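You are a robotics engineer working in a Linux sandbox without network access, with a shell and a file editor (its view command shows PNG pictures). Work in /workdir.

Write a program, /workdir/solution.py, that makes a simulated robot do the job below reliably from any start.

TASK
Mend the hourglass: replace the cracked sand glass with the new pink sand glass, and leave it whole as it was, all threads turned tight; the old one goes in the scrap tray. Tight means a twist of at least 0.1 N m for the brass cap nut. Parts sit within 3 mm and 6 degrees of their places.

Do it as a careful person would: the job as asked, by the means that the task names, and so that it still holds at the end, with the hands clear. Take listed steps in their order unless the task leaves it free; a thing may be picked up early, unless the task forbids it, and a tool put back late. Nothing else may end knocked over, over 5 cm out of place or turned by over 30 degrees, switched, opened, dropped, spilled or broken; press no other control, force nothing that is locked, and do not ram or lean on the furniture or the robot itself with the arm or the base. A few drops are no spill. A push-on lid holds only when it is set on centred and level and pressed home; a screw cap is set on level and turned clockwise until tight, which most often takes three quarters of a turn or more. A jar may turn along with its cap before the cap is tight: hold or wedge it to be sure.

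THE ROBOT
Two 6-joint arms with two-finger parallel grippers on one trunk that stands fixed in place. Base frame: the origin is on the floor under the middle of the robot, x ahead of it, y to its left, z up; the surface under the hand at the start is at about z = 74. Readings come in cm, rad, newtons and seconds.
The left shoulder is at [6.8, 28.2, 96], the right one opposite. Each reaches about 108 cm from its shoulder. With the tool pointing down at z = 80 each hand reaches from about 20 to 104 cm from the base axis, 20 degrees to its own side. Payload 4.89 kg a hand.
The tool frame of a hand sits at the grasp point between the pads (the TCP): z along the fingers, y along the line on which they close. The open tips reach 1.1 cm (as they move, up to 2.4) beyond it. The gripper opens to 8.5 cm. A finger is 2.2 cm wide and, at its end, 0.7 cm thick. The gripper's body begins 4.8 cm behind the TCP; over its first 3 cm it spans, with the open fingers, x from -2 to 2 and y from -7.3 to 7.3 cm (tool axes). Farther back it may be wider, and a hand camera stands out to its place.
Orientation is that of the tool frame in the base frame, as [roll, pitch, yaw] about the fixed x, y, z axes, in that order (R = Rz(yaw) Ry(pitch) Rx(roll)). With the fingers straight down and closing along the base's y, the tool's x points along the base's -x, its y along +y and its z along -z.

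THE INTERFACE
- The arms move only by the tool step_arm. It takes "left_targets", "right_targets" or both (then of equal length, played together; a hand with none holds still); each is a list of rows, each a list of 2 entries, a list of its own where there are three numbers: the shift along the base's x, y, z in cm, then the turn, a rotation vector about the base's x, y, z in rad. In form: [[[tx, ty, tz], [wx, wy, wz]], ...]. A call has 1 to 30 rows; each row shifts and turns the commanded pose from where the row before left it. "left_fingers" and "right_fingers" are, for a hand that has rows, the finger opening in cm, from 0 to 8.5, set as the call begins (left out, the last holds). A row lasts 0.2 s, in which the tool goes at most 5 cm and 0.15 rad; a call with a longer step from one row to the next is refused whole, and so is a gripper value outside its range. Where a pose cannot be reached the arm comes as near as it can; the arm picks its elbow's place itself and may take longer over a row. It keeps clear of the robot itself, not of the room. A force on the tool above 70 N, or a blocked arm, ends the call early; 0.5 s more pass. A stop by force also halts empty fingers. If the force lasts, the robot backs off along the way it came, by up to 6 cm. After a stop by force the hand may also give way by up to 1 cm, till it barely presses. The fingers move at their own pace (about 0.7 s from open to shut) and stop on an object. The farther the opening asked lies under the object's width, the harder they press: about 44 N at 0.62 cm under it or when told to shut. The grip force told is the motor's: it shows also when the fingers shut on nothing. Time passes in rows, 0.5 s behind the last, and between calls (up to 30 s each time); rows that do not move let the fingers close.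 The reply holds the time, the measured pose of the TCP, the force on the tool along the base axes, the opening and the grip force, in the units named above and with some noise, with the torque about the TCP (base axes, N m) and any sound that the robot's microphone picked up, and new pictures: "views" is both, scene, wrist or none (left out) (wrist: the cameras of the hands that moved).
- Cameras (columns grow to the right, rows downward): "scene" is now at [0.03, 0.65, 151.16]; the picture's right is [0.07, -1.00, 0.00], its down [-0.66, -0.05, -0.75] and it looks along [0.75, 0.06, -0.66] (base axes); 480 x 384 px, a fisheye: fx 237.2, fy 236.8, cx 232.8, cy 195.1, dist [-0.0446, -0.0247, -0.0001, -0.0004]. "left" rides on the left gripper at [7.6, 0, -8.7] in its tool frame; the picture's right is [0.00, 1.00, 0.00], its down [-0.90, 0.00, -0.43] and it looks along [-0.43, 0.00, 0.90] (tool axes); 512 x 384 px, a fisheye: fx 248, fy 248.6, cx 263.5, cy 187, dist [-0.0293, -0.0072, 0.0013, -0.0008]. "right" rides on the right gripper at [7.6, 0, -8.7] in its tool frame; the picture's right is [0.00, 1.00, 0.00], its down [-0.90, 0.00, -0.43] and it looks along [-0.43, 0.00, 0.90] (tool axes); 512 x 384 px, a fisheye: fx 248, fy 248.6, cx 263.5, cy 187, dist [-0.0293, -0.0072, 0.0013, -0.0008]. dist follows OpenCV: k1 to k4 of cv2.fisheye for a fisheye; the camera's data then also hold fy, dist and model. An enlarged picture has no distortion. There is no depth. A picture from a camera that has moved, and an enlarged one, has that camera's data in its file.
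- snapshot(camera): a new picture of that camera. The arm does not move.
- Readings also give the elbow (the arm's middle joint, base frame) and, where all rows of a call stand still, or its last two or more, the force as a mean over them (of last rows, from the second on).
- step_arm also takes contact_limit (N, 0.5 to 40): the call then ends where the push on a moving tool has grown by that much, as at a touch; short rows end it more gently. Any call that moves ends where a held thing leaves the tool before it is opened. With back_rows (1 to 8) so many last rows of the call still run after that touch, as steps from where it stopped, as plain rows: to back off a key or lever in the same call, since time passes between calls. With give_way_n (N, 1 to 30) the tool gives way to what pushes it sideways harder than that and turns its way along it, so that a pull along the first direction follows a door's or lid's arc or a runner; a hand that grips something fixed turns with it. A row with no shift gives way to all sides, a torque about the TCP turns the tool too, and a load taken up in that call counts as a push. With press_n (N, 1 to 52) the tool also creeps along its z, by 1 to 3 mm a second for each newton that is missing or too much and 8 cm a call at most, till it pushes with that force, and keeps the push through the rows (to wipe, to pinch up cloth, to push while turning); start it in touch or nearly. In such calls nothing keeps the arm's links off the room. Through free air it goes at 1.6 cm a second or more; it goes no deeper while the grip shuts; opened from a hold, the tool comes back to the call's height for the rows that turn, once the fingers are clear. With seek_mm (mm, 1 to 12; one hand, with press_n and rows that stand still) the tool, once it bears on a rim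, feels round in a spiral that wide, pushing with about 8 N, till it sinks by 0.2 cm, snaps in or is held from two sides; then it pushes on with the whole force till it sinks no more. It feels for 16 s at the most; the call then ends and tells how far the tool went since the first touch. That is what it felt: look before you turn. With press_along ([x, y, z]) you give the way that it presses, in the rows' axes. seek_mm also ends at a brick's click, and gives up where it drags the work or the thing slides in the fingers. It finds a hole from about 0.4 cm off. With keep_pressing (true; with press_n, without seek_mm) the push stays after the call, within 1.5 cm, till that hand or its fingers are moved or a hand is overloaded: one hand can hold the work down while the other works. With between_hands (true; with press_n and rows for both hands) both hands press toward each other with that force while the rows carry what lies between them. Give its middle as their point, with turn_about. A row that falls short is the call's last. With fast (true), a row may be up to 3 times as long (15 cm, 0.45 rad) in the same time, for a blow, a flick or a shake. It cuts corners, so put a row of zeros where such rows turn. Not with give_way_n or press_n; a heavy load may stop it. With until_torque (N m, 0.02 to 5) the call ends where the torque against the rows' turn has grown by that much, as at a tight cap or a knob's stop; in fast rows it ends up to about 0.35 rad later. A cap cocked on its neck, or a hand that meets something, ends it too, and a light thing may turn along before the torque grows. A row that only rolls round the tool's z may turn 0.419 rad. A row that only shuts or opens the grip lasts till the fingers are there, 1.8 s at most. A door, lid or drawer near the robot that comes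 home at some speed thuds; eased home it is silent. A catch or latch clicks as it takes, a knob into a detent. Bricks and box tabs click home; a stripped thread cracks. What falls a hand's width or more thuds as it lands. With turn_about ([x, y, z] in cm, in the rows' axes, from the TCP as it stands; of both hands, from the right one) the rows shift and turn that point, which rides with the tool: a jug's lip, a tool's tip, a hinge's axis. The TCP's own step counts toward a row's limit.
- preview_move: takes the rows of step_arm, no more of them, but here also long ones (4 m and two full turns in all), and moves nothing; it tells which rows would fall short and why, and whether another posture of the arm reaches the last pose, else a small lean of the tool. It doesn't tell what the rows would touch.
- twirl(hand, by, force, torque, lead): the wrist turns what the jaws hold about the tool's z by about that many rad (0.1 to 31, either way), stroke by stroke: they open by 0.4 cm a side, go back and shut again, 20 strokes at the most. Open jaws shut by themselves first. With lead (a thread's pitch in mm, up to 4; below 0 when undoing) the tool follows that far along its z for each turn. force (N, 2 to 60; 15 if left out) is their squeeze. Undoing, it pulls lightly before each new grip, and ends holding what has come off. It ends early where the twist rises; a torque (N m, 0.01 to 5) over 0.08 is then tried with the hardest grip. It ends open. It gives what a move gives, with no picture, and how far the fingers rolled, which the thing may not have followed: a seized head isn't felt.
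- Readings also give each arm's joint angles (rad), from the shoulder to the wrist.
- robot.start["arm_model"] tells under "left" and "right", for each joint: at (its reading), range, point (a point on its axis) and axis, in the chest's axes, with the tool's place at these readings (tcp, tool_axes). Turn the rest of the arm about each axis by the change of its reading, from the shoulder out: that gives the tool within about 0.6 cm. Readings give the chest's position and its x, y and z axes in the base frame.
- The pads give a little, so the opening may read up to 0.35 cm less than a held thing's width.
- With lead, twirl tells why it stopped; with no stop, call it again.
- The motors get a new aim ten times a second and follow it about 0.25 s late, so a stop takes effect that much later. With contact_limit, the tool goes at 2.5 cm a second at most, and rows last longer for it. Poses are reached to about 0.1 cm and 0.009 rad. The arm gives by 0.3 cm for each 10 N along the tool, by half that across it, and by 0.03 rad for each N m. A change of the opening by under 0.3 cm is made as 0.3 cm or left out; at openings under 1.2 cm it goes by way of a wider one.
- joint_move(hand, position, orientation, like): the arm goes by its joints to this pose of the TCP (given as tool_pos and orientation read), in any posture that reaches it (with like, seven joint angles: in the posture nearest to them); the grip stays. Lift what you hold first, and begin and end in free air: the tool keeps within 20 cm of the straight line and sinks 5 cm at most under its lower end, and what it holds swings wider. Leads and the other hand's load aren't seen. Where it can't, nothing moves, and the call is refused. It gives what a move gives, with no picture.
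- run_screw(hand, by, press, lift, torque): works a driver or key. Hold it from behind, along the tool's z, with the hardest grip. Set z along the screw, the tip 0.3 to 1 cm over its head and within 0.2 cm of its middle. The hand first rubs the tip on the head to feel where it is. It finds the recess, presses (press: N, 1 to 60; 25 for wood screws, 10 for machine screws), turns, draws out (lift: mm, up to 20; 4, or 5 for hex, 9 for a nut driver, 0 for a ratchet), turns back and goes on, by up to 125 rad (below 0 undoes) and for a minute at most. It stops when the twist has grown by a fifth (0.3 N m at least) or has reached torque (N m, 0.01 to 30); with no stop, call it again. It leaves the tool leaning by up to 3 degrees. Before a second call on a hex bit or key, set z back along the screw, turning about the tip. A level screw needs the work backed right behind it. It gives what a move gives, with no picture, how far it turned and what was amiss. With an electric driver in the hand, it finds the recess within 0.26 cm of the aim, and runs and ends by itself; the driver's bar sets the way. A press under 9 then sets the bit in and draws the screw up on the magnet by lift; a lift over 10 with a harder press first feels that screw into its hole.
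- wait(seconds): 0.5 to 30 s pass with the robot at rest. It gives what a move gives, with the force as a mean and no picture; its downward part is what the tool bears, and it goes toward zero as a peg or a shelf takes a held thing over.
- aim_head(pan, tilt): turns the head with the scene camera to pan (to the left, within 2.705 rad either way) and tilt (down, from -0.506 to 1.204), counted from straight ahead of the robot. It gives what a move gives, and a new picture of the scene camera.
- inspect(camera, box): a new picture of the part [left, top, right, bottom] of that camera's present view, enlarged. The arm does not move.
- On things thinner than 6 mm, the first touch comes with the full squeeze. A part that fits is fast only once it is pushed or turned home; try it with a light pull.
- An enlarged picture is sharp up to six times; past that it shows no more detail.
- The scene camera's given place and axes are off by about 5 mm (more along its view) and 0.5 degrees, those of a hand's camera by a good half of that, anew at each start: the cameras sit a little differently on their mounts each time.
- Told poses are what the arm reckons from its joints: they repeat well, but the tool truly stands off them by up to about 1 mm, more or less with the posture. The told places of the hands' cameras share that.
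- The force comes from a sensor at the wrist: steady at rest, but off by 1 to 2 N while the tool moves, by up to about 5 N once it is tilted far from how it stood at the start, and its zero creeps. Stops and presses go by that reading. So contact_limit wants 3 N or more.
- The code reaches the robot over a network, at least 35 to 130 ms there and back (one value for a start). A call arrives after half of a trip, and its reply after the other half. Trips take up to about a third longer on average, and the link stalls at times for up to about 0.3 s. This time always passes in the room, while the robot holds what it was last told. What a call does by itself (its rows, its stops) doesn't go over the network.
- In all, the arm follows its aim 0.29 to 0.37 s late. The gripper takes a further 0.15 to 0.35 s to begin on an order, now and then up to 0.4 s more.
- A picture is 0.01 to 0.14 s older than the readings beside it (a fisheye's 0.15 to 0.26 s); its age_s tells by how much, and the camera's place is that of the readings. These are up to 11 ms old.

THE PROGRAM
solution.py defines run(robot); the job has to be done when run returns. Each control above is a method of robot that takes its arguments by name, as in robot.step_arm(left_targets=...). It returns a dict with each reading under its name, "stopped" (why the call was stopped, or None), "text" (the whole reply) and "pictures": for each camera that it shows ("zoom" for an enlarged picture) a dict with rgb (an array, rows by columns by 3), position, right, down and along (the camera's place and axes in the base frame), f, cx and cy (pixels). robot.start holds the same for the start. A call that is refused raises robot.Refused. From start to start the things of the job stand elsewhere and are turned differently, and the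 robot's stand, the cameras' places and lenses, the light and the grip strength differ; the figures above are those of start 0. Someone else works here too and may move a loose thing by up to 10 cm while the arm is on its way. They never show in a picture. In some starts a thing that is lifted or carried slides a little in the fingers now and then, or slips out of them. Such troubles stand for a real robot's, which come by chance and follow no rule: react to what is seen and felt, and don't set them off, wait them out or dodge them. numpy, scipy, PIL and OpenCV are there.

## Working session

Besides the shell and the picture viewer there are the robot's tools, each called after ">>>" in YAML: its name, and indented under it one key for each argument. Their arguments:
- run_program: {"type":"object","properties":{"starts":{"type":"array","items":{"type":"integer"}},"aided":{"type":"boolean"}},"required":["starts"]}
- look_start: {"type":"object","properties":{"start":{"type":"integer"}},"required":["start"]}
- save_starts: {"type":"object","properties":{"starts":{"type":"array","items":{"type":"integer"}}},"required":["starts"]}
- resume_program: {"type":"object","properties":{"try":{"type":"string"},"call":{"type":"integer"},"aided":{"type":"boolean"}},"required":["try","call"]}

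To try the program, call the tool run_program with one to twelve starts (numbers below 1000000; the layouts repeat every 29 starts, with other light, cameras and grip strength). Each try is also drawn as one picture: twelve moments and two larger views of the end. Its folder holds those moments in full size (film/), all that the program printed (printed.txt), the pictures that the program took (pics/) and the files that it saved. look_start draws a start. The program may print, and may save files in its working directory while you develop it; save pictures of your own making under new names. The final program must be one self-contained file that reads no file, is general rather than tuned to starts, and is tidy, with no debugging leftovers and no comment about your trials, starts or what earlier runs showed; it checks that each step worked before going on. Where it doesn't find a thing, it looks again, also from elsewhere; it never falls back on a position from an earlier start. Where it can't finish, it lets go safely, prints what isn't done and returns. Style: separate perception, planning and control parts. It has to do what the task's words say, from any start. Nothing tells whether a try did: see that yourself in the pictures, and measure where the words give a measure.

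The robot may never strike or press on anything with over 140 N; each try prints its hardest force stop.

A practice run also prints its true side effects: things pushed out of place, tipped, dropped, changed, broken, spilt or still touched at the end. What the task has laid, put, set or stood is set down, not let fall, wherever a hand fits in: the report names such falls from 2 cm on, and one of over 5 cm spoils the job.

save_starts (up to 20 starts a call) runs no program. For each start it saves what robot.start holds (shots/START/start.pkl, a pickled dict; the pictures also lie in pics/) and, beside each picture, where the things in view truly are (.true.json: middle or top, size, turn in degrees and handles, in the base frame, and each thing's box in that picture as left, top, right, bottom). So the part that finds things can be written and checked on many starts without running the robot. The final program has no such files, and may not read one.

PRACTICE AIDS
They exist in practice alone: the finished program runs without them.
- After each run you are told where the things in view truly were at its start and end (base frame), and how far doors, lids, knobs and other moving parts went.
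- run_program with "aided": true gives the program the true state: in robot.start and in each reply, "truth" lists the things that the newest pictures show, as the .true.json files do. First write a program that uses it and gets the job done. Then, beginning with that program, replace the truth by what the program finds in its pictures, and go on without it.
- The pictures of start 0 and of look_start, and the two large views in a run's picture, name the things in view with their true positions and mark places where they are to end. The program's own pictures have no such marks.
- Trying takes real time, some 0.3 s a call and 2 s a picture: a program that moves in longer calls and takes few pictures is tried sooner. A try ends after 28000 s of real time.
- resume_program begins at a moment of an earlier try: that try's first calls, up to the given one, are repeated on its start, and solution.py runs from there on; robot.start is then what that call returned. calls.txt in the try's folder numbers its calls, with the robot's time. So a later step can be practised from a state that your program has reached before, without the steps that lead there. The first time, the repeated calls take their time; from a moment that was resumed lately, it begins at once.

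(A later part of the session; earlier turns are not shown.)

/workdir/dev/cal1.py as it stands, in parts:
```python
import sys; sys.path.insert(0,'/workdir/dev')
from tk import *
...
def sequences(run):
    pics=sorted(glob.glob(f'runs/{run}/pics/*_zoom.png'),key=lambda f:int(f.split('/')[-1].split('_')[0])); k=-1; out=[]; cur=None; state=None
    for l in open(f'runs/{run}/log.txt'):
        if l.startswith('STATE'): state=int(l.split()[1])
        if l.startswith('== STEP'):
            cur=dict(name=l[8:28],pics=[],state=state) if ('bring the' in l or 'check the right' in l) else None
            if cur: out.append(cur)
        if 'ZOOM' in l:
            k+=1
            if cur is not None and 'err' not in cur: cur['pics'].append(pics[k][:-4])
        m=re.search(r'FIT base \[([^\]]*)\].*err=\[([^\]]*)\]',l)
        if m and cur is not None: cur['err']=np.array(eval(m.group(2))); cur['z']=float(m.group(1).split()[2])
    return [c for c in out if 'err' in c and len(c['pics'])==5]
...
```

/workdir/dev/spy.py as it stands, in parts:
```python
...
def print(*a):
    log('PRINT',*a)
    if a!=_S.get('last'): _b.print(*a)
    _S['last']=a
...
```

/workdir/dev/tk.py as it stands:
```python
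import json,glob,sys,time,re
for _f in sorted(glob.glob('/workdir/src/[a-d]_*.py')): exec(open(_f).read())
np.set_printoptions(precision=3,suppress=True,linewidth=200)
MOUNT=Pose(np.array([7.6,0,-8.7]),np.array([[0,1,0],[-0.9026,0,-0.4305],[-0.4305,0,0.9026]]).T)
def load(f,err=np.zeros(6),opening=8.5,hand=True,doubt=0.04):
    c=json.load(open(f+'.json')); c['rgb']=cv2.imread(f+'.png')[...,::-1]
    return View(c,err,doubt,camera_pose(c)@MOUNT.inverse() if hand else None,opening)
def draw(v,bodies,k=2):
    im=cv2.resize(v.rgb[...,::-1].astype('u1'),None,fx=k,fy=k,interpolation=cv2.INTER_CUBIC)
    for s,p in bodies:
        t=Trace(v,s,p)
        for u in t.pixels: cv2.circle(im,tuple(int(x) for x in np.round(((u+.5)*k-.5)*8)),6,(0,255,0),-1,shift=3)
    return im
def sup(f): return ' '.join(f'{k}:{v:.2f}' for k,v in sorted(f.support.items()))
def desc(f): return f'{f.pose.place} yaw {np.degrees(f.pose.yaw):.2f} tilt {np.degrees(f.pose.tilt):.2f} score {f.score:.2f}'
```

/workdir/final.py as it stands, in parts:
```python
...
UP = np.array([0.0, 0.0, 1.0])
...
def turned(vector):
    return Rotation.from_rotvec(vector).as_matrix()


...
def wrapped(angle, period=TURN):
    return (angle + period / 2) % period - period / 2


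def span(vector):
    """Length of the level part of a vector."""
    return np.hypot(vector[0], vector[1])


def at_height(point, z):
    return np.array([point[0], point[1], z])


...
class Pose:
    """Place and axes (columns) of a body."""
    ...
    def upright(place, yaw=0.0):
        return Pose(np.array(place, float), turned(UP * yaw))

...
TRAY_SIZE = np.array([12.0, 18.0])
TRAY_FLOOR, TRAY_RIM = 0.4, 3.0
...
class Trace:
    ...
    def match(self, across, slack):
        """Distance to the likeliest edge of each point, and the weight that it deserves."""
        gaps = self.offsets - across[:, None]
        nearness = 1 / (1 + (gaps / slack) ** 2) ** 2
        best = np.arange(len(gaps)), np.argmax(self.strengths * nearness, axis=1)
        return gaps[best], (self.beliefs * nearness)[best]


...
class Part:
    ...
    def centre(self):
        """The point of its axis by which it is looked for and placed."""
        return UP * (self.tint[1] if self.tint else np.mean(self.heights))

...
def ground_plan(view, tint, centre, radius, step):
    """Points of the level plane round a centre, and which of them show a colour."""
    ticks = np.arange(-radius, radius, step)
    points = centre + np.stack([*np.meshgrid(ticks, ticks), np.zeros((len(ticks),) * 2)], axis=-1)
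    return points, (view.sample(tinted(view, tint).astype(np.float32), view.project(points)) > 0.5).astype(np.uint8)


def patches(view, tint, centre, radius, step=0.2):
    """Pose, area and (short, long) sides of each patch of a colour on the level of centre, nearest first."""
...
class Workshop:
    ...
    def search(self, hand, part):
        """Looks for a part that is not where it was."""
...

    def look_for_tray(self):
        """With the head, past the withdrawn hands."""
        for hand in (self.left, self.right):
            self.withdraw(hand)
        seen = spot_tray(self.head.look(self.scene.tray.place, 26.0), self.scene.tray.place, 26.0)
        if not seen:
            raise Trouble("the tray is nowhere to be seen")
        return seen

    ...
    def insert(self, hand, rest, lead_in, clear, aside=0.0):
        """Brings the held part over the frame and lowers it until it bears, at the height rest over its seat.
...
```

```bash
cd /workdir && grep -n "STATE\|== STEP\|PRINT" runs/055_start158/log.txt | cut -c1-170 | tail -32; N=$(grep -n "NUTHEIGHT None" runs/055_start158/log.txt | head -1 | cut -d: -f1); sed -n "$((N-32)),$((N+40))p" runs/055_start158/log.txt | cut -c1-260
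```

```text
508:STATE 9 put the cracked glass in the tray call 337
509:== STEP put the cracked glass in the tray 613.5
554:STATE 10 put the pink glass in call 383
555:== STEP put the pink glass in 668.7
603:STATE 11 put the end plate on call 420
604:== STEP put the end plate on 721.6
642:STATE 12 screw nut 1 tight call 454
643:== STEP screw nut 1 tight 767.7
886:PRINT Trouble in 'screw nut 1 tight': something is in the hand's way.
887:== STEP screw nut 1 tight 1048.5
916:PRINT Trouble in 'screw nut 1 tight': the left arm was stopped (stopped in row 4 (left hand): the force on the tool passed its limit at 93 N (the readings are from af
917:== STEP screw nut 1 tight 1051.8
946:PRINT Trouble in 'screw nut 1 tight': the left arm was stopped (stopped in row 5 (left hand): the force on the tool passed its limit at 102 N (the readings are from a
947:== STEP screw nut 1 tight 1057.2
976:PRINT Trouble in 'screw nut 1 tight': the left arm was stopped (stopped in row 4 (left hand): the force on the tool passed its limit at 106 N (the readings are from a
977:== STEP screw nut 1 tight 1061.5
1006:PRINT Trouble in 'screw nut 1 tight': the left arm was stopped (stopped in row 4 (left hand): the force on the tool passed its limit at 106 N (the readings are from 
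1007:== STEP screw nut 1 tight 1065.9
1036:PRINT Trouble in 'screw nut 1 tight': the left arm was stopped (stopped in row 5 (left hand): the force on the tool passed its limit at 97 N (the readings are from a
1037:== STEP screw nut 1 tight 1070.3
1066:PRINT Trouble in 'screw nut 1 tight': the left arm was stopped (stopped in row 5 (left hand): the force on the tool passed its limit at 108 N (the readings are from 
1067:== STEP screw nut 1 tight 1074.9
1096:PRINT Trouble in 'screw nut 1 tight': the left arm was stopped (stopped in row 5 (left hand): the force on the tool passed its limit at 95 N (the readings are from a
1097:STATE 13 let go safely call 638
1098:== STEP let go safely 1079.3
1102:PRINT Trouble in 'let go safely': the left arm was stopped (stopped in row 5 (left hand): the force on the tool passed its limit at 100 N (the readings are from afte
1103:== STEP let go safely 1082.0
1107:PRINT Trouble in 'let go safely': the left arm was stopped (stopped in row 5 (left hand): the force on the tool passed its limit at 103 N (the readings are from afte
1108:== STEP let go safely 1084.6
1111:PRINT Trouble in 'let go safely': the cap nut has left the fingers.
1113:== STEP let go safely 1087.8
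1116:PRINT Not done: screw nut 1 tight, screw nut 2 tight, screw nut 3 tight, put the hourglass back, clear the hands.
[566] twist_to.regrip.wind l t=963.1 p=[68.39, 7.1, 93.14] tilt=[3. 4.] q6=1.499 F=[0.2, 0.8, -0.8] Mz=-0.03 w=3.19 g=0.0  
[568] view_round.look.enlarge ZOOM {'camera': 'left', 'box': [219, 185, 309, 275]}
   T frame [63.8, 7.9, 82.5] -99.0 0 | pink [63.8, 7.9, 82.3] -143.0 0 | plate [63.8, 7.9, 90.0] -99.0 0 | nut [68.4, 7.1, 91.2] 154.0 0 | nut [66.4, 30.5, 75.0] -164.0 0 | cracked [82.3, -14.9, 81.6] -131.0 0 | tray [83.7, -14.4, 75.1] -90.0 None | board [83.
   FIT nut [68.52  7.1  90.19] yaw 0.0 tilt 0.0 d=[ 0.08 -0.   -0.01] s=0.47 err= w=3.19 nut:0.47
[569] regrip.settle.go l t=965.1 p=[68.54, 7.09, 92.92] tilt=[3. 4.] q6=1.499 F=[0.0, 1.0, -0.4] Mz=-0.02 w=3.19 g=0.0  
[570] twist_to.rise.go l t=966.0 p=[68.51, 7.09, 93.14] tilt=[5. 3.] q6=1.499 F=[0.1, 0.7, -0.6] Mz=-0.02 w=3.19 g=0.0  
[574] twist_to.close_on.set_fingers l t=970.7 p=[68.49, 7.11, 93.14] tilt=[ 2. -5.] q6=1.494 F=[-2.5, 0.9, -0.4] Mz=-0.04 w=2.08 g=43.7  
[575] twist_to.rise.go l t=971.5 p=[68.53, 7.1, 93.14] tilt=[-2. -3.] q6=1.494 F=[-3.5, 1.4, 7.8] Mz=-0.05 w=2.08 g=44.4  
[577] tt.twist_to.swing l t=982.0 p=[68.62, 7.14, 93.12] tilt=[-1. -2.] q6=1.087 F=[-0.6, 0.6, 0.5] Mz=-0.07 w=2.08 g=43.4 STOP stopped in row 23 (left hand): the torque grew by the amount asked; the commanded pose is now the measured one 
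[578] tt.twist_to.swing l t=982.9 p=[68.62, 7.14, 93.12] tilt=[-0. -3.] q6=1.068 F=[0.2, 1.0, -0.2] Mz=0.18 w=2.08 g=43.8  
[579] tt.twist_to.set_fingers l t=984.2 p=[68.62, 7.14, 93.12] tilt=[-0. -3.] q6=1.058 F=[0.3, 1.2, -0.3] Mz=-0.02 w=3.19 g=0.1  
   TWIST 0.22 0.22
[580] put_nut_on.rise.go l t=985.9 p=[68.64, 7.13, 97.11] tilt=[-0. -3.] q6=1.058 F=[-0.2, 0.8, -0.7] Mz=-0.03 w=3.19 g=0.0  
[581] travel.cross.go l t=987.8 p=[68.51, 7.14, 96.91] tilt=[-0.  6.] q6=0.323 F=[-0.1, 0.3, -0.8] Mz=0.0 w=3.19 g=0.0  
[583] view_round.look.enlarge ZOOM {'camera': 'left', 'box': [137, 3, 374, 240]}
   T frame [64.1, 8.6, 82.5] -108.0 0 | pink [64.2, 8.6, 82.3] -152.0 0 | plate [64.2, 8.7, 90.0] -108.0 0 | nut [68.6, 7.1, 91.2] 130.0 0 | nut [66.4, 30.5, 75.0] -164.0 0 | nut [61.4, 26.1, 75.0] -159.0 0 | cracked [82.3, -14.9, 81.6] -131.0 0 | tray [83.7, 
   FIT base [64.02  6.53 74.  ] yaw 7.0 tilt 0.0 d=[ 0.17  0.   -0.  ] s=0.20 err= w=3.19 knob:0.09 nut0:0.61 plate:0.02 stud1:0.00 stud2:0.01
   FIT base [64.29  8.64 73.99] yaw -18.8 tilt 0.0 d=[-0.01  0.03 -0.01] s=0.46 err= w=3.19 knob:0.40 nut0:0.50 plate:0.65 stud1:0.17 stud2:0.34
   FIT base [64.69  8.7  74.  ] yaw -19.7 tilt 0.0 d=[ 0.03  0.   -0.  ] s=0.13 err= w=3.19 knob:0.09 nut0:0.26 plate:0.11 stud1:0.07 stud2:0.03
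   FIT base [64.3   8.65 73.99] yaw -19.4 tilt 0.0 d=[-0.09 -0.32 -0.01] s=0.45 err= w=3.19 knob:0.36 nut0:0.49 plate:0.71 stud1:0.09 stud2:0.32
   FIT base [64.61  8.93 73.97] yaw -18.2 tilt 1.7 d=[ 0.31  0.32 -0.03] s=0.55 err= w=3.19 knob:0.27 nut0:0.60 plate:0.74 stud1:0.54 stud2:0.49
   FIT base [64.67  8.93 73.97] yaw -18.2 tilt 1.9 d=[ 0.01  0.23 -0.03] s=0.56 err= w=3.19 knob:0.25 nut0:0.59 plate:0.75 stud1:0.55 stud2:0.52
   FIT base [64.61  8.96 73.96] yaw -18.2 tilt 1.7 d=[ 0.22 -0.01 -0.04] s=0.56 err= w=3.19 knob:0.27 nut0:0.60 plate:0.74 stud1:0.54 stud2:0.49
[584] travel.cross.go l t=1002.4 p=[68.71, 7.09, 97.01] tilt=[-2. -5.] q6=0.319 F=[0.1, 0.9, -0.3] Mz=0.0 w=3.19 g=0.0  
[586] view_round.look.enlarge ZOOM {'camera': 'left', 'box': [172, 8, 404, 241]}
   T frame [64.1, 8.6, 82.5] -108.0 0 | pink [64.2, 8.6, 82.3] -152.0 0 | plate [64.2, 8.7, 90.0] -108.0 0 | nut [68.6, 7.1, 91.2] 130.0 0 | nut [66.4, 30.5, 75.0] -164.0 0 | nut [61.4, 26.1, 75.0] -159.0 0 | cracked [82.3, -14.9, 81.6] -131.0 0 | tray [83.7, 
   FIT base [64.66  8.95 73.97] yaw -18.2 tilt 1.9 d=[-0.01  0.03 -0.  ] s=0.53 err= w=3.19 knob:0.23 nut0:0.57 plate:0.73 stud1:0.52 stud2:0.46
[587] view_round.look.enlarge ZOOM {'camera': 'left', 'box': [226, 156, 316, 246]}
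   T frame [64.1, 8.6, 82.5] -108.0 0 | pink [64.2, 8.6, 82.3] -152.0 0 | plate [64.2, 8.7, 90.0] -108.0 0 | nut [68.6, 7.1, 91.2] 130.0 0 | nut [66.4, 30.5, 75.0] -164.0 0 | cracked [82.3, -14.9, 81.6] -131.0 0 | tray [83.7, -14.4, 75.1] -90.0 None | board [8
   FIT nut [69.13  7.48 90.23] yaw -18.2 tilt 0.0 d=[ 0.   -0.01  0.03] s=0.06 err= w=3.19 nut:0.06
   FIT nut [69.13  7.48 90.5 ] yaw -18.2 tilt 0.0 d=[ 0. -0.  0.] s=0.04 err= w=3.19 nut:0.04
   FIT nut [69.13  7.48 90.79] yaw -18.2 tilt 0.1 d=[-0.   -0.   -0.01] s=0.05 err= w=3.19 nut:0.05
   NUTHEIGHT None
[588] travel.cross.go l t=1004.8 p=[69.14, 7.47, 96.96] tilt=[-0.  4.] q6=0.316 F=[-0.3, 0.8, 0.1] Mz=-0.02 w=3.19 g=0.1  
[590] view_round.look.enlarge ZOOM {'camera': 'left', 'box': [172, 8, 400, 237]}
   T frame [64.1, 8.6, 82.5] -108.0 0 | pink [64.2, 8.6, 82.3] -152.0 0 | plate [64.2, 8.7, 90.0] -108.0 0 | nut [68.6, 7.1, 91.2] 130.0 0 | nut [66.4, 30.5, 75.0] -164.0 0 | nut [61.4, 26.1, 75.0] -159.0 0 | cracked [82.3, -14.9, 81.6] -131.0 0 | tray [83.7, 
   FIT base [64.34  8.63 74.01] yaw -17.4 tilt 0.0 d=[-0.33 -0.32  0.01] s=0.45 err= w=3.19 knob:0.40 plate:0.75 stud0:0.04 stud1:0.45 stud2:0.29
   FIT base [64.34  8.63 74.01] yaw -17.4 tilt 0.0 d=[0.03 0.03 0.01] s=0.46 err= w=3.19 knob:0.40 plate:0.76 stud0:0.04 stud1:0.44 stud2:0.33
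   FIT base [64.58  8.68 74.  ] yaw -14.1 tilt 0.0 d=[-0.09 -0.01 -0.  ] s=0.18 err= w=3.19 knob:0.08 plate:0.15 stud0:0.10 stud1:0.49 stud2:0.17
   FIT base [64.34  8.63 74.  ] yaw -17.2 tilt 0.0 d=[ 0.03 -0.32  0.  ] s=0.45 err= w=3.19 knob:0.37 plate:0.75 stud0:0.06 stud1:0.47 stud2:0.29
   FIT base [64.46  8.71 74.01] yaw -17.4 tilt 0.6 d=[0.15 0.11 0.01] s=0.48 err= w=3.19 knob:0.42 plate:0.80 stud0:0.03 stud1:0.47 stud2:0.34
   FIT base [64.5   8.73 74.01] yaw -17.4 tilt 0.8 d=[-0.16  0.04  0.01] s=0.48 err= w=3.19 knob:0.42 plate:0.79 stud0:0.03 stud1:0.48 stud2:0.35
   FIT base [64.47  8.76 74.01] yaw -17.4 tilt 0.7 d=[ 0.16 -0.2   0.01] s=0.48 err= w=3.19 knob:0.43 plate:0.79 stud0:0.03 stud1:0.47 stud2:0.35
[591] view_round.look.enlarge ZOOM {'camera': 'left', 'box': [215, 147, 305, 237]}
   T frame [64.1, 8.6, 82.5] -108.0 0 | pink [64.2, 8.6, 82.3] -152.0 0 | plate [64.2, 8.7, 90.0] -108.0 0 | nut [68.6, 7.1, 91.2] 130.0 0 | nut [66.4, 30.5, 75.0] -164.0 0 | cracked [82.3, -14.9, 81.6] -131.0 0 | tray [83.7, -14.4, 75.1] -90.0 None | board [8
   FIT nut [68.81  7.15 90.03] yaw -17.4 tilt 0.4 d=[-0.01 -0.07 -0.17] s=0.26 err= w=3.19 nut:0.26
   FIT nut [68.82  7.2  90.25] yaw -17.4 tilt 0.1 d=[-0.01 -0.02 -0.25] s=0.10 err= w=3.19 nut:0.10
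   FIT nut [68.83  7.22 91.01] yaw -17.4 tilt 0.0 d=[ 0.01 -0.01  0.21] s=0.06 err= w=3.19 nut:0.06
   NUTHEIGHT None
[592] travel.cross.go l t=1018.4 p=[69.13, 7.48, 98.99] tilt=[-0.  4.] q6=0.316 F=[0.1, 0.8, -0.8] Mz=-0.04 w=3.19 g=0.1  
[593] travel.cross.go l t=1020.5 p=[61.21, 11.81, 109.94] tilt=[ 1. -2.] q6=-0.218 F=[-0.1, 1.1, -0.6] Mz=-0.01 w=8.52 g=0.0  
[595] view_round.look.enlarge ZOOM {'camera': 'left', 'box': [140, 24, 386, 271]}
   T frame [64.1, 8.6, 82.5] -108.0 0 | pink [64.2, 8.6, 82.3] -152.0 0 | plate [64.2, 8.7, 90.0] -108.0 0 | nut [68.6, 7.1, 91.2] 130.0 0 | nut [66.4, 30.5, 75.0] -164.0 0 | nut [61.4, 26.1, 75.0] -159.0 0 | cracked [82.3, -14.9, 81.6] -131.0 0 | tray [83.7, 
   FIT nut [68.68  7.15 90.2 ] yaw -18.2 tilt 0.0 d=[-0.18  0.2  -0.  ] s=0.58 err= w=8.52 nut:0.58
   FIT nut [68.63  8.01 91.25] yaw 22.6 tilt 90.0 d=[ 0.03 -0.05 -0.  ] s=0.33 err= w=8.52 nut:0.33
   FIT nut [69.26  6.07 91.25] yaw -156.0 tilt 90.0 d=[-0.11 -0.15 -0.  ] s=0.32 err= w=8.52 nut:0.32
   FIT nut [68.85  7.05 92.2 ] yaw 161.8 tilt 180.0 d=[-0.01  0.09 -0.  ] s=0.50 err= w=8.52 nut:0.50
[596] view_round.look.enlarge ZOOM {'camera': 'left', 'box': [215, 164, 305, 254]}
   T frame [64.1, 8.6, 82.5] -108.0 0 | pink [64.2, 8.6, 82.3] -152.0 0 | plate [64.2, 8.7, 90.0] -108.0 0 | nut [68.6, 7.1, 91.2] 130.0 0 | nut [66.4, 30.5, 75.0] -164.0 0 | cracked [82.3, -14.9, 81.6] -131.0 0 | tray [83.7, -14.4, 75.1] -90.0 None | board [8
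   FIT nut [68.69  7.17 90.2 ] yaw -18.2 tilt 0.0 d=[ 0.01  0.02 -0.  ] s=0.56 err= w=8.52 nut:0.56
   FIT nut [68.69  7.17 90.2 ] yaw -18.2 tilt 0.0 d=[-0.01  0.   -0.  ] s=0.56 err= w=8.52 nut:0.56
   FIT nut [67.74  7.58 91.25] yaw 67.2 tilt 90.0 d=[ 0.03  0.01 -0.  ] s=0.33 err= w=8.52 nut:0.33
   FIT nut [69.6   6.82 91.25] yaw -112.5 tilt 90.0 d=[0.04 0.02 0.  ] s=0.20 err= w=8.52 nut:0.20
   FIT nut [68.86  7.07 92.2 ] yaw 161.8 tilt 180.0 d=[ 0.04 -0.04  0.  ] s=0.39 err= w=8.52 nut:0.39
   FIT nut [68.72  7.17 90.18] yaw -18.2 tilt 0.5 d=[ 0.01  0.   -0.02] s=0.57 err= w=8.52 nut:0.57
[598] travel.cross.go l t=1027.0 p=[68.75, 7.14, 99.06] tilt=[3. 0.] q6=-0.183 F=[-0.5, 0.8, -0.3] Mz=0.0 w=3.17 g=0.0  
[599] find.travel.go l t=1028.3 p=[68.67, 7.24, 97.46] tilt=[-7.  2.] q6=-0.194 F=[0.2, 0.5, -0.7] Mz=0.01 w=3.17 g=0.1  
[601] view_round.look.enlarge ZOOM {'camera': 'left', 'box': [219, 149, 309, 239]}
   T frame [64.1, 8.6, 82.5] -108.0 0 | pink [64.2, 8.6, 82.3] -152.0 0 | plate [64.2, 8.7, 90.0] -108.0 0 | nut [68.6, 7.1, 91.2] 130.0 0 | nut [66.4, 30.5, 75.0] -164.0 0 | cracked [82.3, -14.9, 81.6] -131.0 0 | tray [83.7, -14.4, 75.1] -90.0 None | board [8
   FIT nut [68.68  7.14 90.2 ] yaw -18.2 tilt 0.0 d=[-0.01 -0.03 -0.  ] s=0.59 err= w=3.17 nut:0.59
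   FIT nut [68.68  7.14 90.2 ] yaw -18.2 tilt 0.0 d=[ 0.01  0.01 -0.  ] s=0.59 err= w=3.17 nut:0.59
   FIT nut [67.85  7.74 91.25] yaw 55.4 tilt 90.0 d=[-0.01  0.03 -0.  ] s=0.23 err= w=3.17 nut:0.23
   FIT nut [69.52  6.63 91.25] yaw -123.2 tilt 90.0 d=[0.   0.03 0.  ] s=0.14 err= w=3.17 nut:0.14
```

```bash
cd /workdir && cat > dev/tray1.py <<'E'
import sys; sys.path.insert(0,'/workdir/dev')
from tk import *
def old(view, centre, radius):
    found = patches(view, "red", centre + UP * (TRAY_RIM - 0.7), radius, 0.3)
    trays = [(np.abs(sides - TRAY_SIZE).max(), pose) for pose, _, sides in found]
    misfit, pose = min(trays, key=lambda tray: tray[0], default=(np.inf, None))
    return Pose(at_height(pose.place, centre[2]), pose.axes) if misfit < 4.0 else None
def new(view, centre, radius, blank=None):
    step = 0.3
    points, mask = ground_plan(view, "red", centre + UP * (TRAY_RIM - 0.7), radius, step)
    if blank is not None: mask[np.linalg.norm((points-blank)[...,:2],axis=-1)<13]=0
    ticks = np.arange(-50, 51) * step
    offsets, matches = np.stack(np.meshgrid(ticks, ticks), axis=-1), []
    for yaw in np.radians(np.arange(-90, 90, 2)):
        beyond = (np.abs(offsets @ turned(UP * yaw)[:2, :2]) - TRAY_SIZE / 2).max(axis=-1)
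        stencil = np.clip(-beyond / 1.5, -1.0, 1.0) * (beyond < 3.0)
        scores = cv2.filter2D(mask, cv2.CV_32F, stencil / stencil[stencil > 0].sum(), borderType=cv2.BORDER_CONSTANT)
        matches.append((scores.max(), yaw, points.reshape(-1, 3)[scores.argmax()]))
    score, yaw, place = max(matches, key=lambda match: match[0])
    return Pose.upright(at_height(place, centre[2]), yaw), score
for run in sorted(sum((glob.glob(f'runs/{b}_start*') for b in sys.argv[1:]),[])):
    pics=sorted(glob.glob(f'{run}/pics/*_zoom.png'),key=lambda f:int(f.split('/')[-1].split('_')[0])); k=-1
    L=open(f'{run}/log.txt').read().split('\n'); n=0
    for i,l in enumerate(L):
        if 'ZOOM' in l:
            k+=1
            kind='survey' if 'survey' in l else 'head' if 'look_for_tray' in l else 'hand' if 'scrap_old_glass.look' in l else None
            m=re.search(r'tray \[([^\]]*)\] (\S+)',L[i+1])
            if kind and m and n<5:
                n+=1
                t=np.array(eval(m.group(1))); ty=np.radians(float(m.group(2))+90)
                v=load(pics[k][:-4],hand=kind=='hand',doubt=0.8)
                c,r=(np.array([76,0,74.7]),42) if kind=='survey' else (at_height(t+[3,-2,0],74.7),26)
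                t0=time.time(); a=old(v,c,r); b,s=new(v,c,r); dt=time.time()-t0; _,s0=new(v,c,r,t)
                d=lambda p: 'None' if p is None else '%5.1f %5.1f %5.1f'%(*(p.place-t)[:2],np.degrees(wrapped(p.yaw-ty,np.pi)))
                print(run[5:],'%-6s'%kind,'old',d(a),' new',d(b),'s=%.2f  without %.2f  %.1fs'%(s,s0,dt),flush=True)
E
python3 dev/tray1.py 053 055 > /tmp/tray.txt; awk '{print}' /tmp/tray.txt | cut -c10- | head -100
```

```text
140 survey old   1.5  -0.9 -90.0  new   1.8  -1.1 -90.0 s=0.91  without 0.14  0.7s
140 hand   old  -0.3   0.2 -90.0  new  -4.4   0.5 -18.0 s=0.45  without 0.21  0.6s
140 head   old   1.3  -0.9 -90.0  new   1.0  -1.0  86.0 s=0.68  without 0.23  0.6s
140 head   old   1.3  -1.0  88.9  new   1.0  -1.0  86.0 s=0.68  without 0.08  0.5s
141 survey old  -0.8   0.3  89.0  new  -0.3   0.3  89.0 s=0.94  without 0.11  0.7s
141 hand   old   0.1   0.4  89.0  new  -0.2  -0.4  85.0 s=0.45  without 0.31  0.6s
141 head   old  -0.8   0.2  89.0  new  -1.1   0.2  87.0 s=0.71  without 0.13  0.5s
141 head   old  -0.8   0.2  89.0  new  -1.1   0.2  87.0 s=0.71  without 0.08  0.5s
142 survey old  -0.8   0.4 -89.0  new  -0.0   0.1  89.0 s=0.94  without 0.10  0.7s
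142 survey old  -0.6   0.3 -89.0  new  -0.3   0.1  87.0 s=0.92  without 0.10  0.7s
142 hand   old  -0.0  -0.2 -89.0  new  -0.5  -0.7  87.0 s=0.39  without 0.08  0.5s
142 head   old  -0.5   0.2  89.2  new  -1.1   0.2  87.0 s=0.66  without 0.14  0.5s
142 head   old  -0.2   0.2 -89.0  new  -0.5  -0.1 -89.0 s=0.57  without 0.04  0.5s
143 survey old   0.0  -0.4 -90.0  new  -0.6  -0.4 -90.0 s=0.88  without 0.10  0.6s
143 hand   old   0.4  -0.2 -90.0  new -13.4   0.8  84.0 s=0.39  without 0.32  0.5s
143 head   old  -0.7  -0.2 -90.0  new  -0.8  -0.4  86.0 s=0.68  without 0.12  0.3s
143 head   old  -0.5  -0.2 -90.0  new  -1.1  -0.4  86.0 s=0.67  without 0.02  0.3s
144 survey old   1.2   0.7  89.5  new   1.7   0.7 -89.0 s=0.96  without 0.15  0.5s
144 hand   old  -0.1  -0.1  89.8  new -12.5   1.1  81.0 s=0.46  without 0.29  0.5s
144 head   old   1.5   0.4  89.8  new   1.3   0.5  87.0 s=0.71  without 0.32  0.5s
144 head   old   1.4   0.5  89.3  new   1.3   0.5  87.0 s=0.71  without 0.06  0.5s
145 survey old  -0.2  -0.3 -89.5  new  -0.0  -0.4 -90.0 s=0.94  without 0.07  0.7s
145 hand   old  -0.0  -0.1  89.8  new  -0.8  -0.1 -88.0 s=0.40  without 0.27  0.5s
145 head   old  -0.5  -0.3 -89.8  new  -0.8  -0.4  88.0 s=0.69  without 0.15  0.5s
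145 head   old  -0.6  -0.4 -89.8  new  -0.8  -0.4  88.0 s=0.68  without 0.05  0.5s
146 survey old  -1.3   0.6 -89.7  new  -1.1   0.6  89.0 s=0.94  without 0.03  0.7s
146 hand   old  -0.0  -0.1 -89.6  new  -0.5  -0.7  89.0 s=0.39  without 0.14  0.5s
146 head   old  -1.3   0.7 -89.3  new  -1.4   0.5  89.0 s=0.68  without 0.11  0.5s
146 head   old  -1.3   0.7 -89.4  new  -1.4   0.5  87.0 s=0.68  without 0.03  0.5s
147 survey old   0.7  -0.6  89.5  new   0.4  -0.6  89.0 s=0.89  without 0.16  0.6s
147 hand   old   0.3   0.1 -89.9  new  -3.8   0.8 -13.0 s=0.42  without 0.25  0.4s
147 head   old   0.6  -0.8  89.4  new   0.1  -1.0  87.0 s=0.70  without 0.22  0.4s
147 head   old   0.6  -0.8 -89.9  new   0.1  -0.7  87.0 s=0.69  without 0.06  0.4s
148 survey old   0.3  -0.3  89.2  new   0.6  -0.4  88.0 s=0.90  without 0.13  0.5s
148 hand   old   0.0  -0.0  89.2  new  -0.5  -0.4  88.0 s=0.40  without 0.18  0.4s
148 head   old   0.4  -0.3  89.5  new   0.1  -0.4  86.0 s=0.68  without 0.22  0.3s
148 head   old   0.4  -0.3  89.3  new   0.4  -0.4  86.0 s=0.68  without 0.07  0.4s
149 survey old   0.2  -0.4 -89.0  new   0.2  -0.4  89.0 s=0.92  without 0.13  0.5s
149 hand   old  -0.2   0.0 -89.0  new  -4.7  -0.1 -11.0 s=0.39  without 0.20  0.4s
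149 head   old   0.2  -0.4 -89.0  new  -0.2  -0.4  87.0 s=0.69  without 0.21  0.3s
149 head   old   0.4  -0.4 -89.0  new  -0.2  -0.4  87.0 s=0.69  without 0.07  0.3s
150 survey old   0.6  -0.6 -90.0  new   1.0  -0.8 -90.0 s=0.93  without 0.07  0.5s
150 hand   old  -0.3   0.1 -90.0  new -13.1   0.2  88.0 s=0.42  without 0.28  0.5s
150 head   old   0.4  -0.8 -90.0  new   0.1  -0.7  88.0 s=0.70  without 0.18  0.5s
150 head   old   0.5  -0.9 -90.0  new   0.1  -0.7  88.0 s=0.70  without 0.09  0.5s
151 survey old  -0.4   0.4  89.0  new  -0.1   0.3  89.0 s=0.95  without 0.03  0.7s
151 hand   old   0.2   0.2  89.0  new   0.1  -0.4  89.0 s=0.45  without 0.30  0.6s
151 head   old  -0.3   0.3  89.0  new  -0.5   0.2  87.0 s=0.70  without 0.12  0.5s
151 head   old  -0.3   0.3  89.0  new  -0.5   0.2  87.0 s=0.69  without 0.07  0.5s
152 survey old  -2.0   0.3  89.0  new  -1.4   0.3  89.0 s=0.94  without 0.12  0.5s
152 hand   old  -0.3   0.2  89.0  new  -1.1  -0.1  89.0 s=0.38  without 0.15  0.5s
152 head   old  -2.3   0.2 -88.6  new  -2.3   0.2  89.0 s=0.71  without 0.07  0.5s
152 head   old  -2.2   0.3 -89.2  new  -2.3   0.2  89.0 s=0.71  without 0.03  0.5s
153 survey old   0.6   1.0 -89.3  new  -0.0   1.0  88.0 s=0.87  without 0.10  0.7s
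153 hand   old   0.1  -0.3 -90.0  new  -0.5  -1.9  74.0 s=0.45  without 0.14  0.5s
153 head   old   0.7   1.0 -89.8  new  -0.2   0.8  88.0 s=0.65  without 0.16  0.3s
153 head   old   0.7   1.0 -90.0  new  -0.2   0.8  88.0 s=0.66  without 0.07  0.3s
154 survey old   1.2   0.2 -89.0  new   1.7   0.1  89.0 s=0.90  without 0.18  0.5s
154 hand   old   0.2  -0.1 -89.0  new  -0.5  -0.1 -89.0 s=0.45  without 0.24  0.4s
154 head   old   1.4   0.2  89.6  new   1.0   0.2  87.0 s=0.68  without 0.30  0.3s
154 head   old   1.5   0.2  89.7  new   1.3   0.2  87.0 s=0.68  without 0.08  0.3s
155 survey old  -0.9  -0.4  89.8  new  -0.7  -0.6  87.0 s=0.92  without 0.09  0.5s
155 hand   old  -0.2  -0.2  89.1  new  -0.8  -0.1 -89.0 s=0.39  without 0.15  0.4s
155 head   old  -0.6  -0.5  89.6  new  -1.1  -0.7  87.0 s=0.69  without 0.14  0.3s
155 head   old  -0.8  -0.5  89.8  new  -1.1  -0.7  87.0 s=0.69  without 0.08  0.3s
156 survey old   0.4   0.4 -88.0  new  -0.2   0.4 -90.0 s=0.86  without 0.11  0.5s
156 hand   old   0.0   0.2 -89.7  new  -3.5  -0.7  30.0 s=0.43  without 0.24  0.3s
156 head   old   0.3   0.0 -89.8  new  -0.2  -0.1  88.0 s=0.67  without 0.20  0.3s
156 head   old   0.4   0.1 -89.8  new  -0.2   0.2  88.0 s=0.67  without 0.03  0.3s
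157 survey old   0.4   0.4 -89.1  new   0.8   0.5 -90.0 s=0.93  without 0.17  0.5s
157 hand   old   0.7  -0.3 -89.8  new  -3.8  -1.6  -2.0 s=0.41  without 0.29  0.4s
157 head   old   0.9   0.3 -89.5  new   0.7   0.2  88.0 s=0.70  without 0.26  0.4s
157 head   old   0.7   0.3 -89.7  new   0.4   0.2  88.0 s=0.71  without 0.04  0.3s
158 survey old   0.2  -0.6 -90.0  new   0.4  -0.6 -90.0 s=0.91  without 0.07  0.5s
158 hand   old   0.2   0.3 -90.0  new  -4.1  -1.0   0.0 s=0.39  without 0.27  0.6s
158 head   old   0.2  -0.5 -90.0  new  -0.2  -0.7  86.0 s=0.69  without 0.14  0.5s
159 survey old  -2.9  -0.3  89.6  new  -2.3  -0.3  87.0 s=0.96  without 0.05  0.7s
159 hand   old   0.7   0.2  89.1  new   2.5  -5.2 -67.0 s=0.34  without 0.17  0.6s
159 hand   old   0.7   0.2  89.2  new  -4.1  -0.1  -3.0 s=0.40  without 0.18  0.6s
159 head   old  -2.9  -0.2  89.7  new  -3.2  -0.4  87.0 s=0.71  without 0.01  0.5s
159 head   old  -2.9  -0.3 -90.0  new  -3.2  -0.4  87.0 s=0.71  without 0.01  0.4s
160 survey old   0.5  -0.3 -90.0  new   1.0  -0.3 -90.0 s=0.93  without 0.10  0.6s
160 hand   old   0.4   0.0 -90.0  new  -4.1  -1.3   0.0 s=0.41  without 0.26  0.5s
160 head   old   0.7  -0.4 -90.0  new   0.4  -0.4  86.0 s=0.69  without 0.20  0.3s
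160 head   old   0.5  -0.4 -90.0  new   0.4  -0.4  86.0 s=0.69  without 0.08  0.4s
161 survey old  -0.7  -0.1  89.0  new  -0.8  -0.1  89.0 s=0.91  without 0.10  0.6s
161 hand   old   0.2  -0.2  89.0  new  -0.2  -0.7  89.0 s=0.36  without 0.24  0.5s
161 head   old  -0.7   0.1  89.0  new  -1.4  -0.1  87.0 s=0.67  without 0.08  0.6s
161 head   old  -1.0   0.1  89.0  new  -1.4  -0.1  87.0 s=0.67  without 0.03  0.6s
162 survey old   0.0  -0.4 -89.0  new   0.5  -0.4 -89.0 s=0.94  without 0.11  0.7s
162 hand   old   0.1  -0.2 -89.0  new  -0.2  -0.4 -89.0 s=0.41  without 0.24  0.4s
162 head   old   0.5  -0.4 -89.0  new   0.1  -0.4  87.0 s=0.69  without 0.21  0.3s
162 head   old   0.4  -0.4 -89.0  new   0.1  -0.4  87.0 s=0.69  without 0.09  0.3s
163 survey old   1.9  -0.5 -90.0  new   2.1  -0.6 -90.0 s=0.90  without 0.10  0.5s
163 hand   old  -0.0   0.1 -90.0  new  -4.1  -0.7   0.0 s=0.47  without 0.18  0.4s
163 head   old   1.6  -0.9 -90.0  new   1.3  -0.7  86.0 s=0.69  without 0.25  0.3s
163 head   old None  new   1.6  -0.7 -90.0 s=0.66  without 0.09  0.3s
163 head   old None  new   1.6  -0.7 -90.0 s=0.65  without 0.09  0.3s
```

```bash
cd /workdir && cat > dev/tray2.py <<'E'
import sys; sys.path.insert(0,'/workdir/dev')
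from tk import *
_t=tinted
def tinted(view,tint):
    if isinstance(tint,str): return _t(view,tint)
    rgb = cv2.GaussianBlur(view.rgb, (0, 0), 1.0) + 1
    high, low = rgb.max(axis=2), rgb.min(axis=2)
    pale = (high - low < 0.2 * high) & (high > 100) & (high < 252)
    rgb /= np.median(rgb[pale], axis=0) if pale.mean() > 0.02 else 180
    red, green, blue = np.moveaxis(rgb, 2, 0)
    return (red > tint[0] * green) & (blue > 0.8*green) & (blue < tint[2]*green) & (red > tint[1])
def old(view, centre, radius,tint):
    found = patches(view, tint, centre + UP * (TRAY_RIM - 0.7), radius, 0.3)
    trays = [(np.abs(sides - TRAY_SIZE).max(), pose) for pose, _, sides in found]
    misfit, pose = min(trays, key=lambda tray: tray[0], default=(np.inf, None))
    return (Pose(at_height(pose.place, centre[2]), pose.axes) if misfit < 4.0 else None),misfit
TS=['red',(1.6,0.4,1.3),(1.8,0.4,1.3),(2.0,0.4,1.3),(1.3,0.55,1.15),(1.6,0.5,1.3)]
R={}
for run in sorted(sum((glob.glob(f'runs/{b}_start*') for b in sys.argv[1:]),[])):
    pics=sorted(glob.glob(f'{run}/pics/*_zoom.png'),key=lambda f:int(f.split('/')[-1].split('_')[0])); k=-1
    L=open(f'{run}/log.txt').read().split('\n'); n=0
    for i,l in enumerate(L):
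        if 'ZOOM' in l:
            k+=1
            kind='survey' if 'survey' in l else 'head' if 'look_for_tray' in l else 'hand' if 'scrap_old_glass.look' in l else None
            m=re.search(r'tray \[([^\]]*)\] (\S+)',L[i+1])
            if kind and m and n<4:
                n+=1
                t=np.array(eval(m.group(1))); ty=np.radians(float(m.group(2))+90)
                v=load(pics[k][:-4],hand=kind=='hand',doubt=0.8)
                c,r=(np.array([76,0,74.7]),42) if kind=='survey' else (at_height(t+[3,-2,0],74.7),26)
                for T in TS:
                    p,mf=old(v,c,r,T); R.setdefault((kind,T),[]).append((np.nan if p is None else span(p.place-t),mf))
                    if '163' in run and n==4: print(T,mf)
for k,v in sorted(R.items(),key=lambda kv:kv[0][0]):
    v=np.array(v); print(k,len(v),'none',np.isnan(v[:,0]).sum(),'err mean %.2f max %.2f  misfit mean %.2f max %.2f'%(np.nanmean(v[:,0]),np.nanmax(v[:,0]),v[:,1].mean(),v[:,1].max()))
E
python3 dev/tray2.py 053 055
```

```text
Traceback (most recent call last):
  File "/workdir/dev/tray2.py", line 33, in <module>
    p,mf=old(v,c,r,T); R.setdefault((kind,T),[]).append((np.nan if p is None else span(p.place-t),mf))
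         ~~~^^^^^^^^^
  File "/workdir/dev/tray2.py", line 13, in old
    found = patches(view, tint, centre + UP * (TRAY_RIM - 0.7), radius, 0.3)
  File "<string>", line 114, in patches
  File "<string>", line 109, in ground_plan
  File "<string>", line 99, in tinted
KeyError: (1.6, 0.4, 1.3)
```

```bash
cd /workdir && sed -i 's/^def old(view, centre, radius,tint):/import tk; tk.tinted=tinted\ndef old(view, centre, radius,tint):/' dev/tray2.py && python3 dev/tray2.py 053 055
```

```text
red 5.022718048095701
(1.6, 0.4, 1.3) 1.4189323425292955
(1.8, 0.4, 1.3) 1.5
(2.0, 0.4, 1.3) 1.4230636596679673
(1.3, 0.55, 1.15) 4.800000000000001
(1.6, 0.5, 1.3) 0.821229171752929
('hand', 'red') 25 none 0 err mean 0.33 max 0.75  misfit mean 0.67 max 1.63
('hand', (1.6, 0.4, 1.3)) 25 none 0 err mean 0.33 max 0.72  misfit mean 0.53 max 1.58
('hand', (1.8, 0.4, 1.3)) 25 none 2 err mean 0.32 max 0.67  misfit mean 0.95 max 6.90
('hand', (2.0, 0.4, 1.3)) 25 none 19 err mean 0.82 max 2.86  misfit mean 4.76 max 7.84
('hand', (1.3, 0.55, 1.15)) 25 none 0 err mean 0.39 max 0.89  misfit mean 0.46 max 1.32
('hand', (1.6, 0.5, 1.3)) 25 none 0 err mean 0.35 max 0.88  misfit mean 0.36 max 1.27
('head', 'red') 45 none 1 err mean 1.01 max 2.94  misfit mean 1.98 max 5.02
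('head', (1.6, 0.4, 1.3)) 45 none 0 err mean 1.04 max 3.05  misfit mean 1.61 max 2.10
('head', (1.8, 0.4, 1.3)) 45 none 0 err mean 1.03 max 3.05  misfit mean 1.52 max 2.24
('head', (2.0, 0.4, 1.3)) 45 none 0 err mean 1.14 max 4.38  misfit mean 1.44 max 3.21
('head', (1.3, 0.55, 1.15)) 45 none 1 err mean 1.11 max 2.79  misfit mean 0.88 max 4.80
('head', (1.6, 0.5, 1.3)) 45 none 0 err mean 1.04 max 2.92  misfit mean 0.55 max 1.20
('survey', 'red') 25 none 0 err mean 0.99 max 2.96  misfit mean 1.87 max 3.00
('survey', (1.6, 0.4, 1.3)) 25 none 0 err mean 0.99 max 2.79  misfit mean 1.34 max 2.10
('survey', (1.8, 0.4, 1.3)) 25 none 0 err mean 1.00 max 2.80  misfit mean 1.17 max 1.80
('survey', (2.0, 0.4, 1.3)) 25 none 0 err mean 1.14 max 3.84  misfit mean 1.26 max 3.21
('survey', (1.3, 0.55, 1.15)) 25 none 0 err mean 1.52 max 3.73  misfit mean 2.14 max 3.60
('survey', (1.6, 0.5, 1.3)) 25 none 0 err mean 1.00 max 3.01  misfit mean 0.67 max 2.19
```

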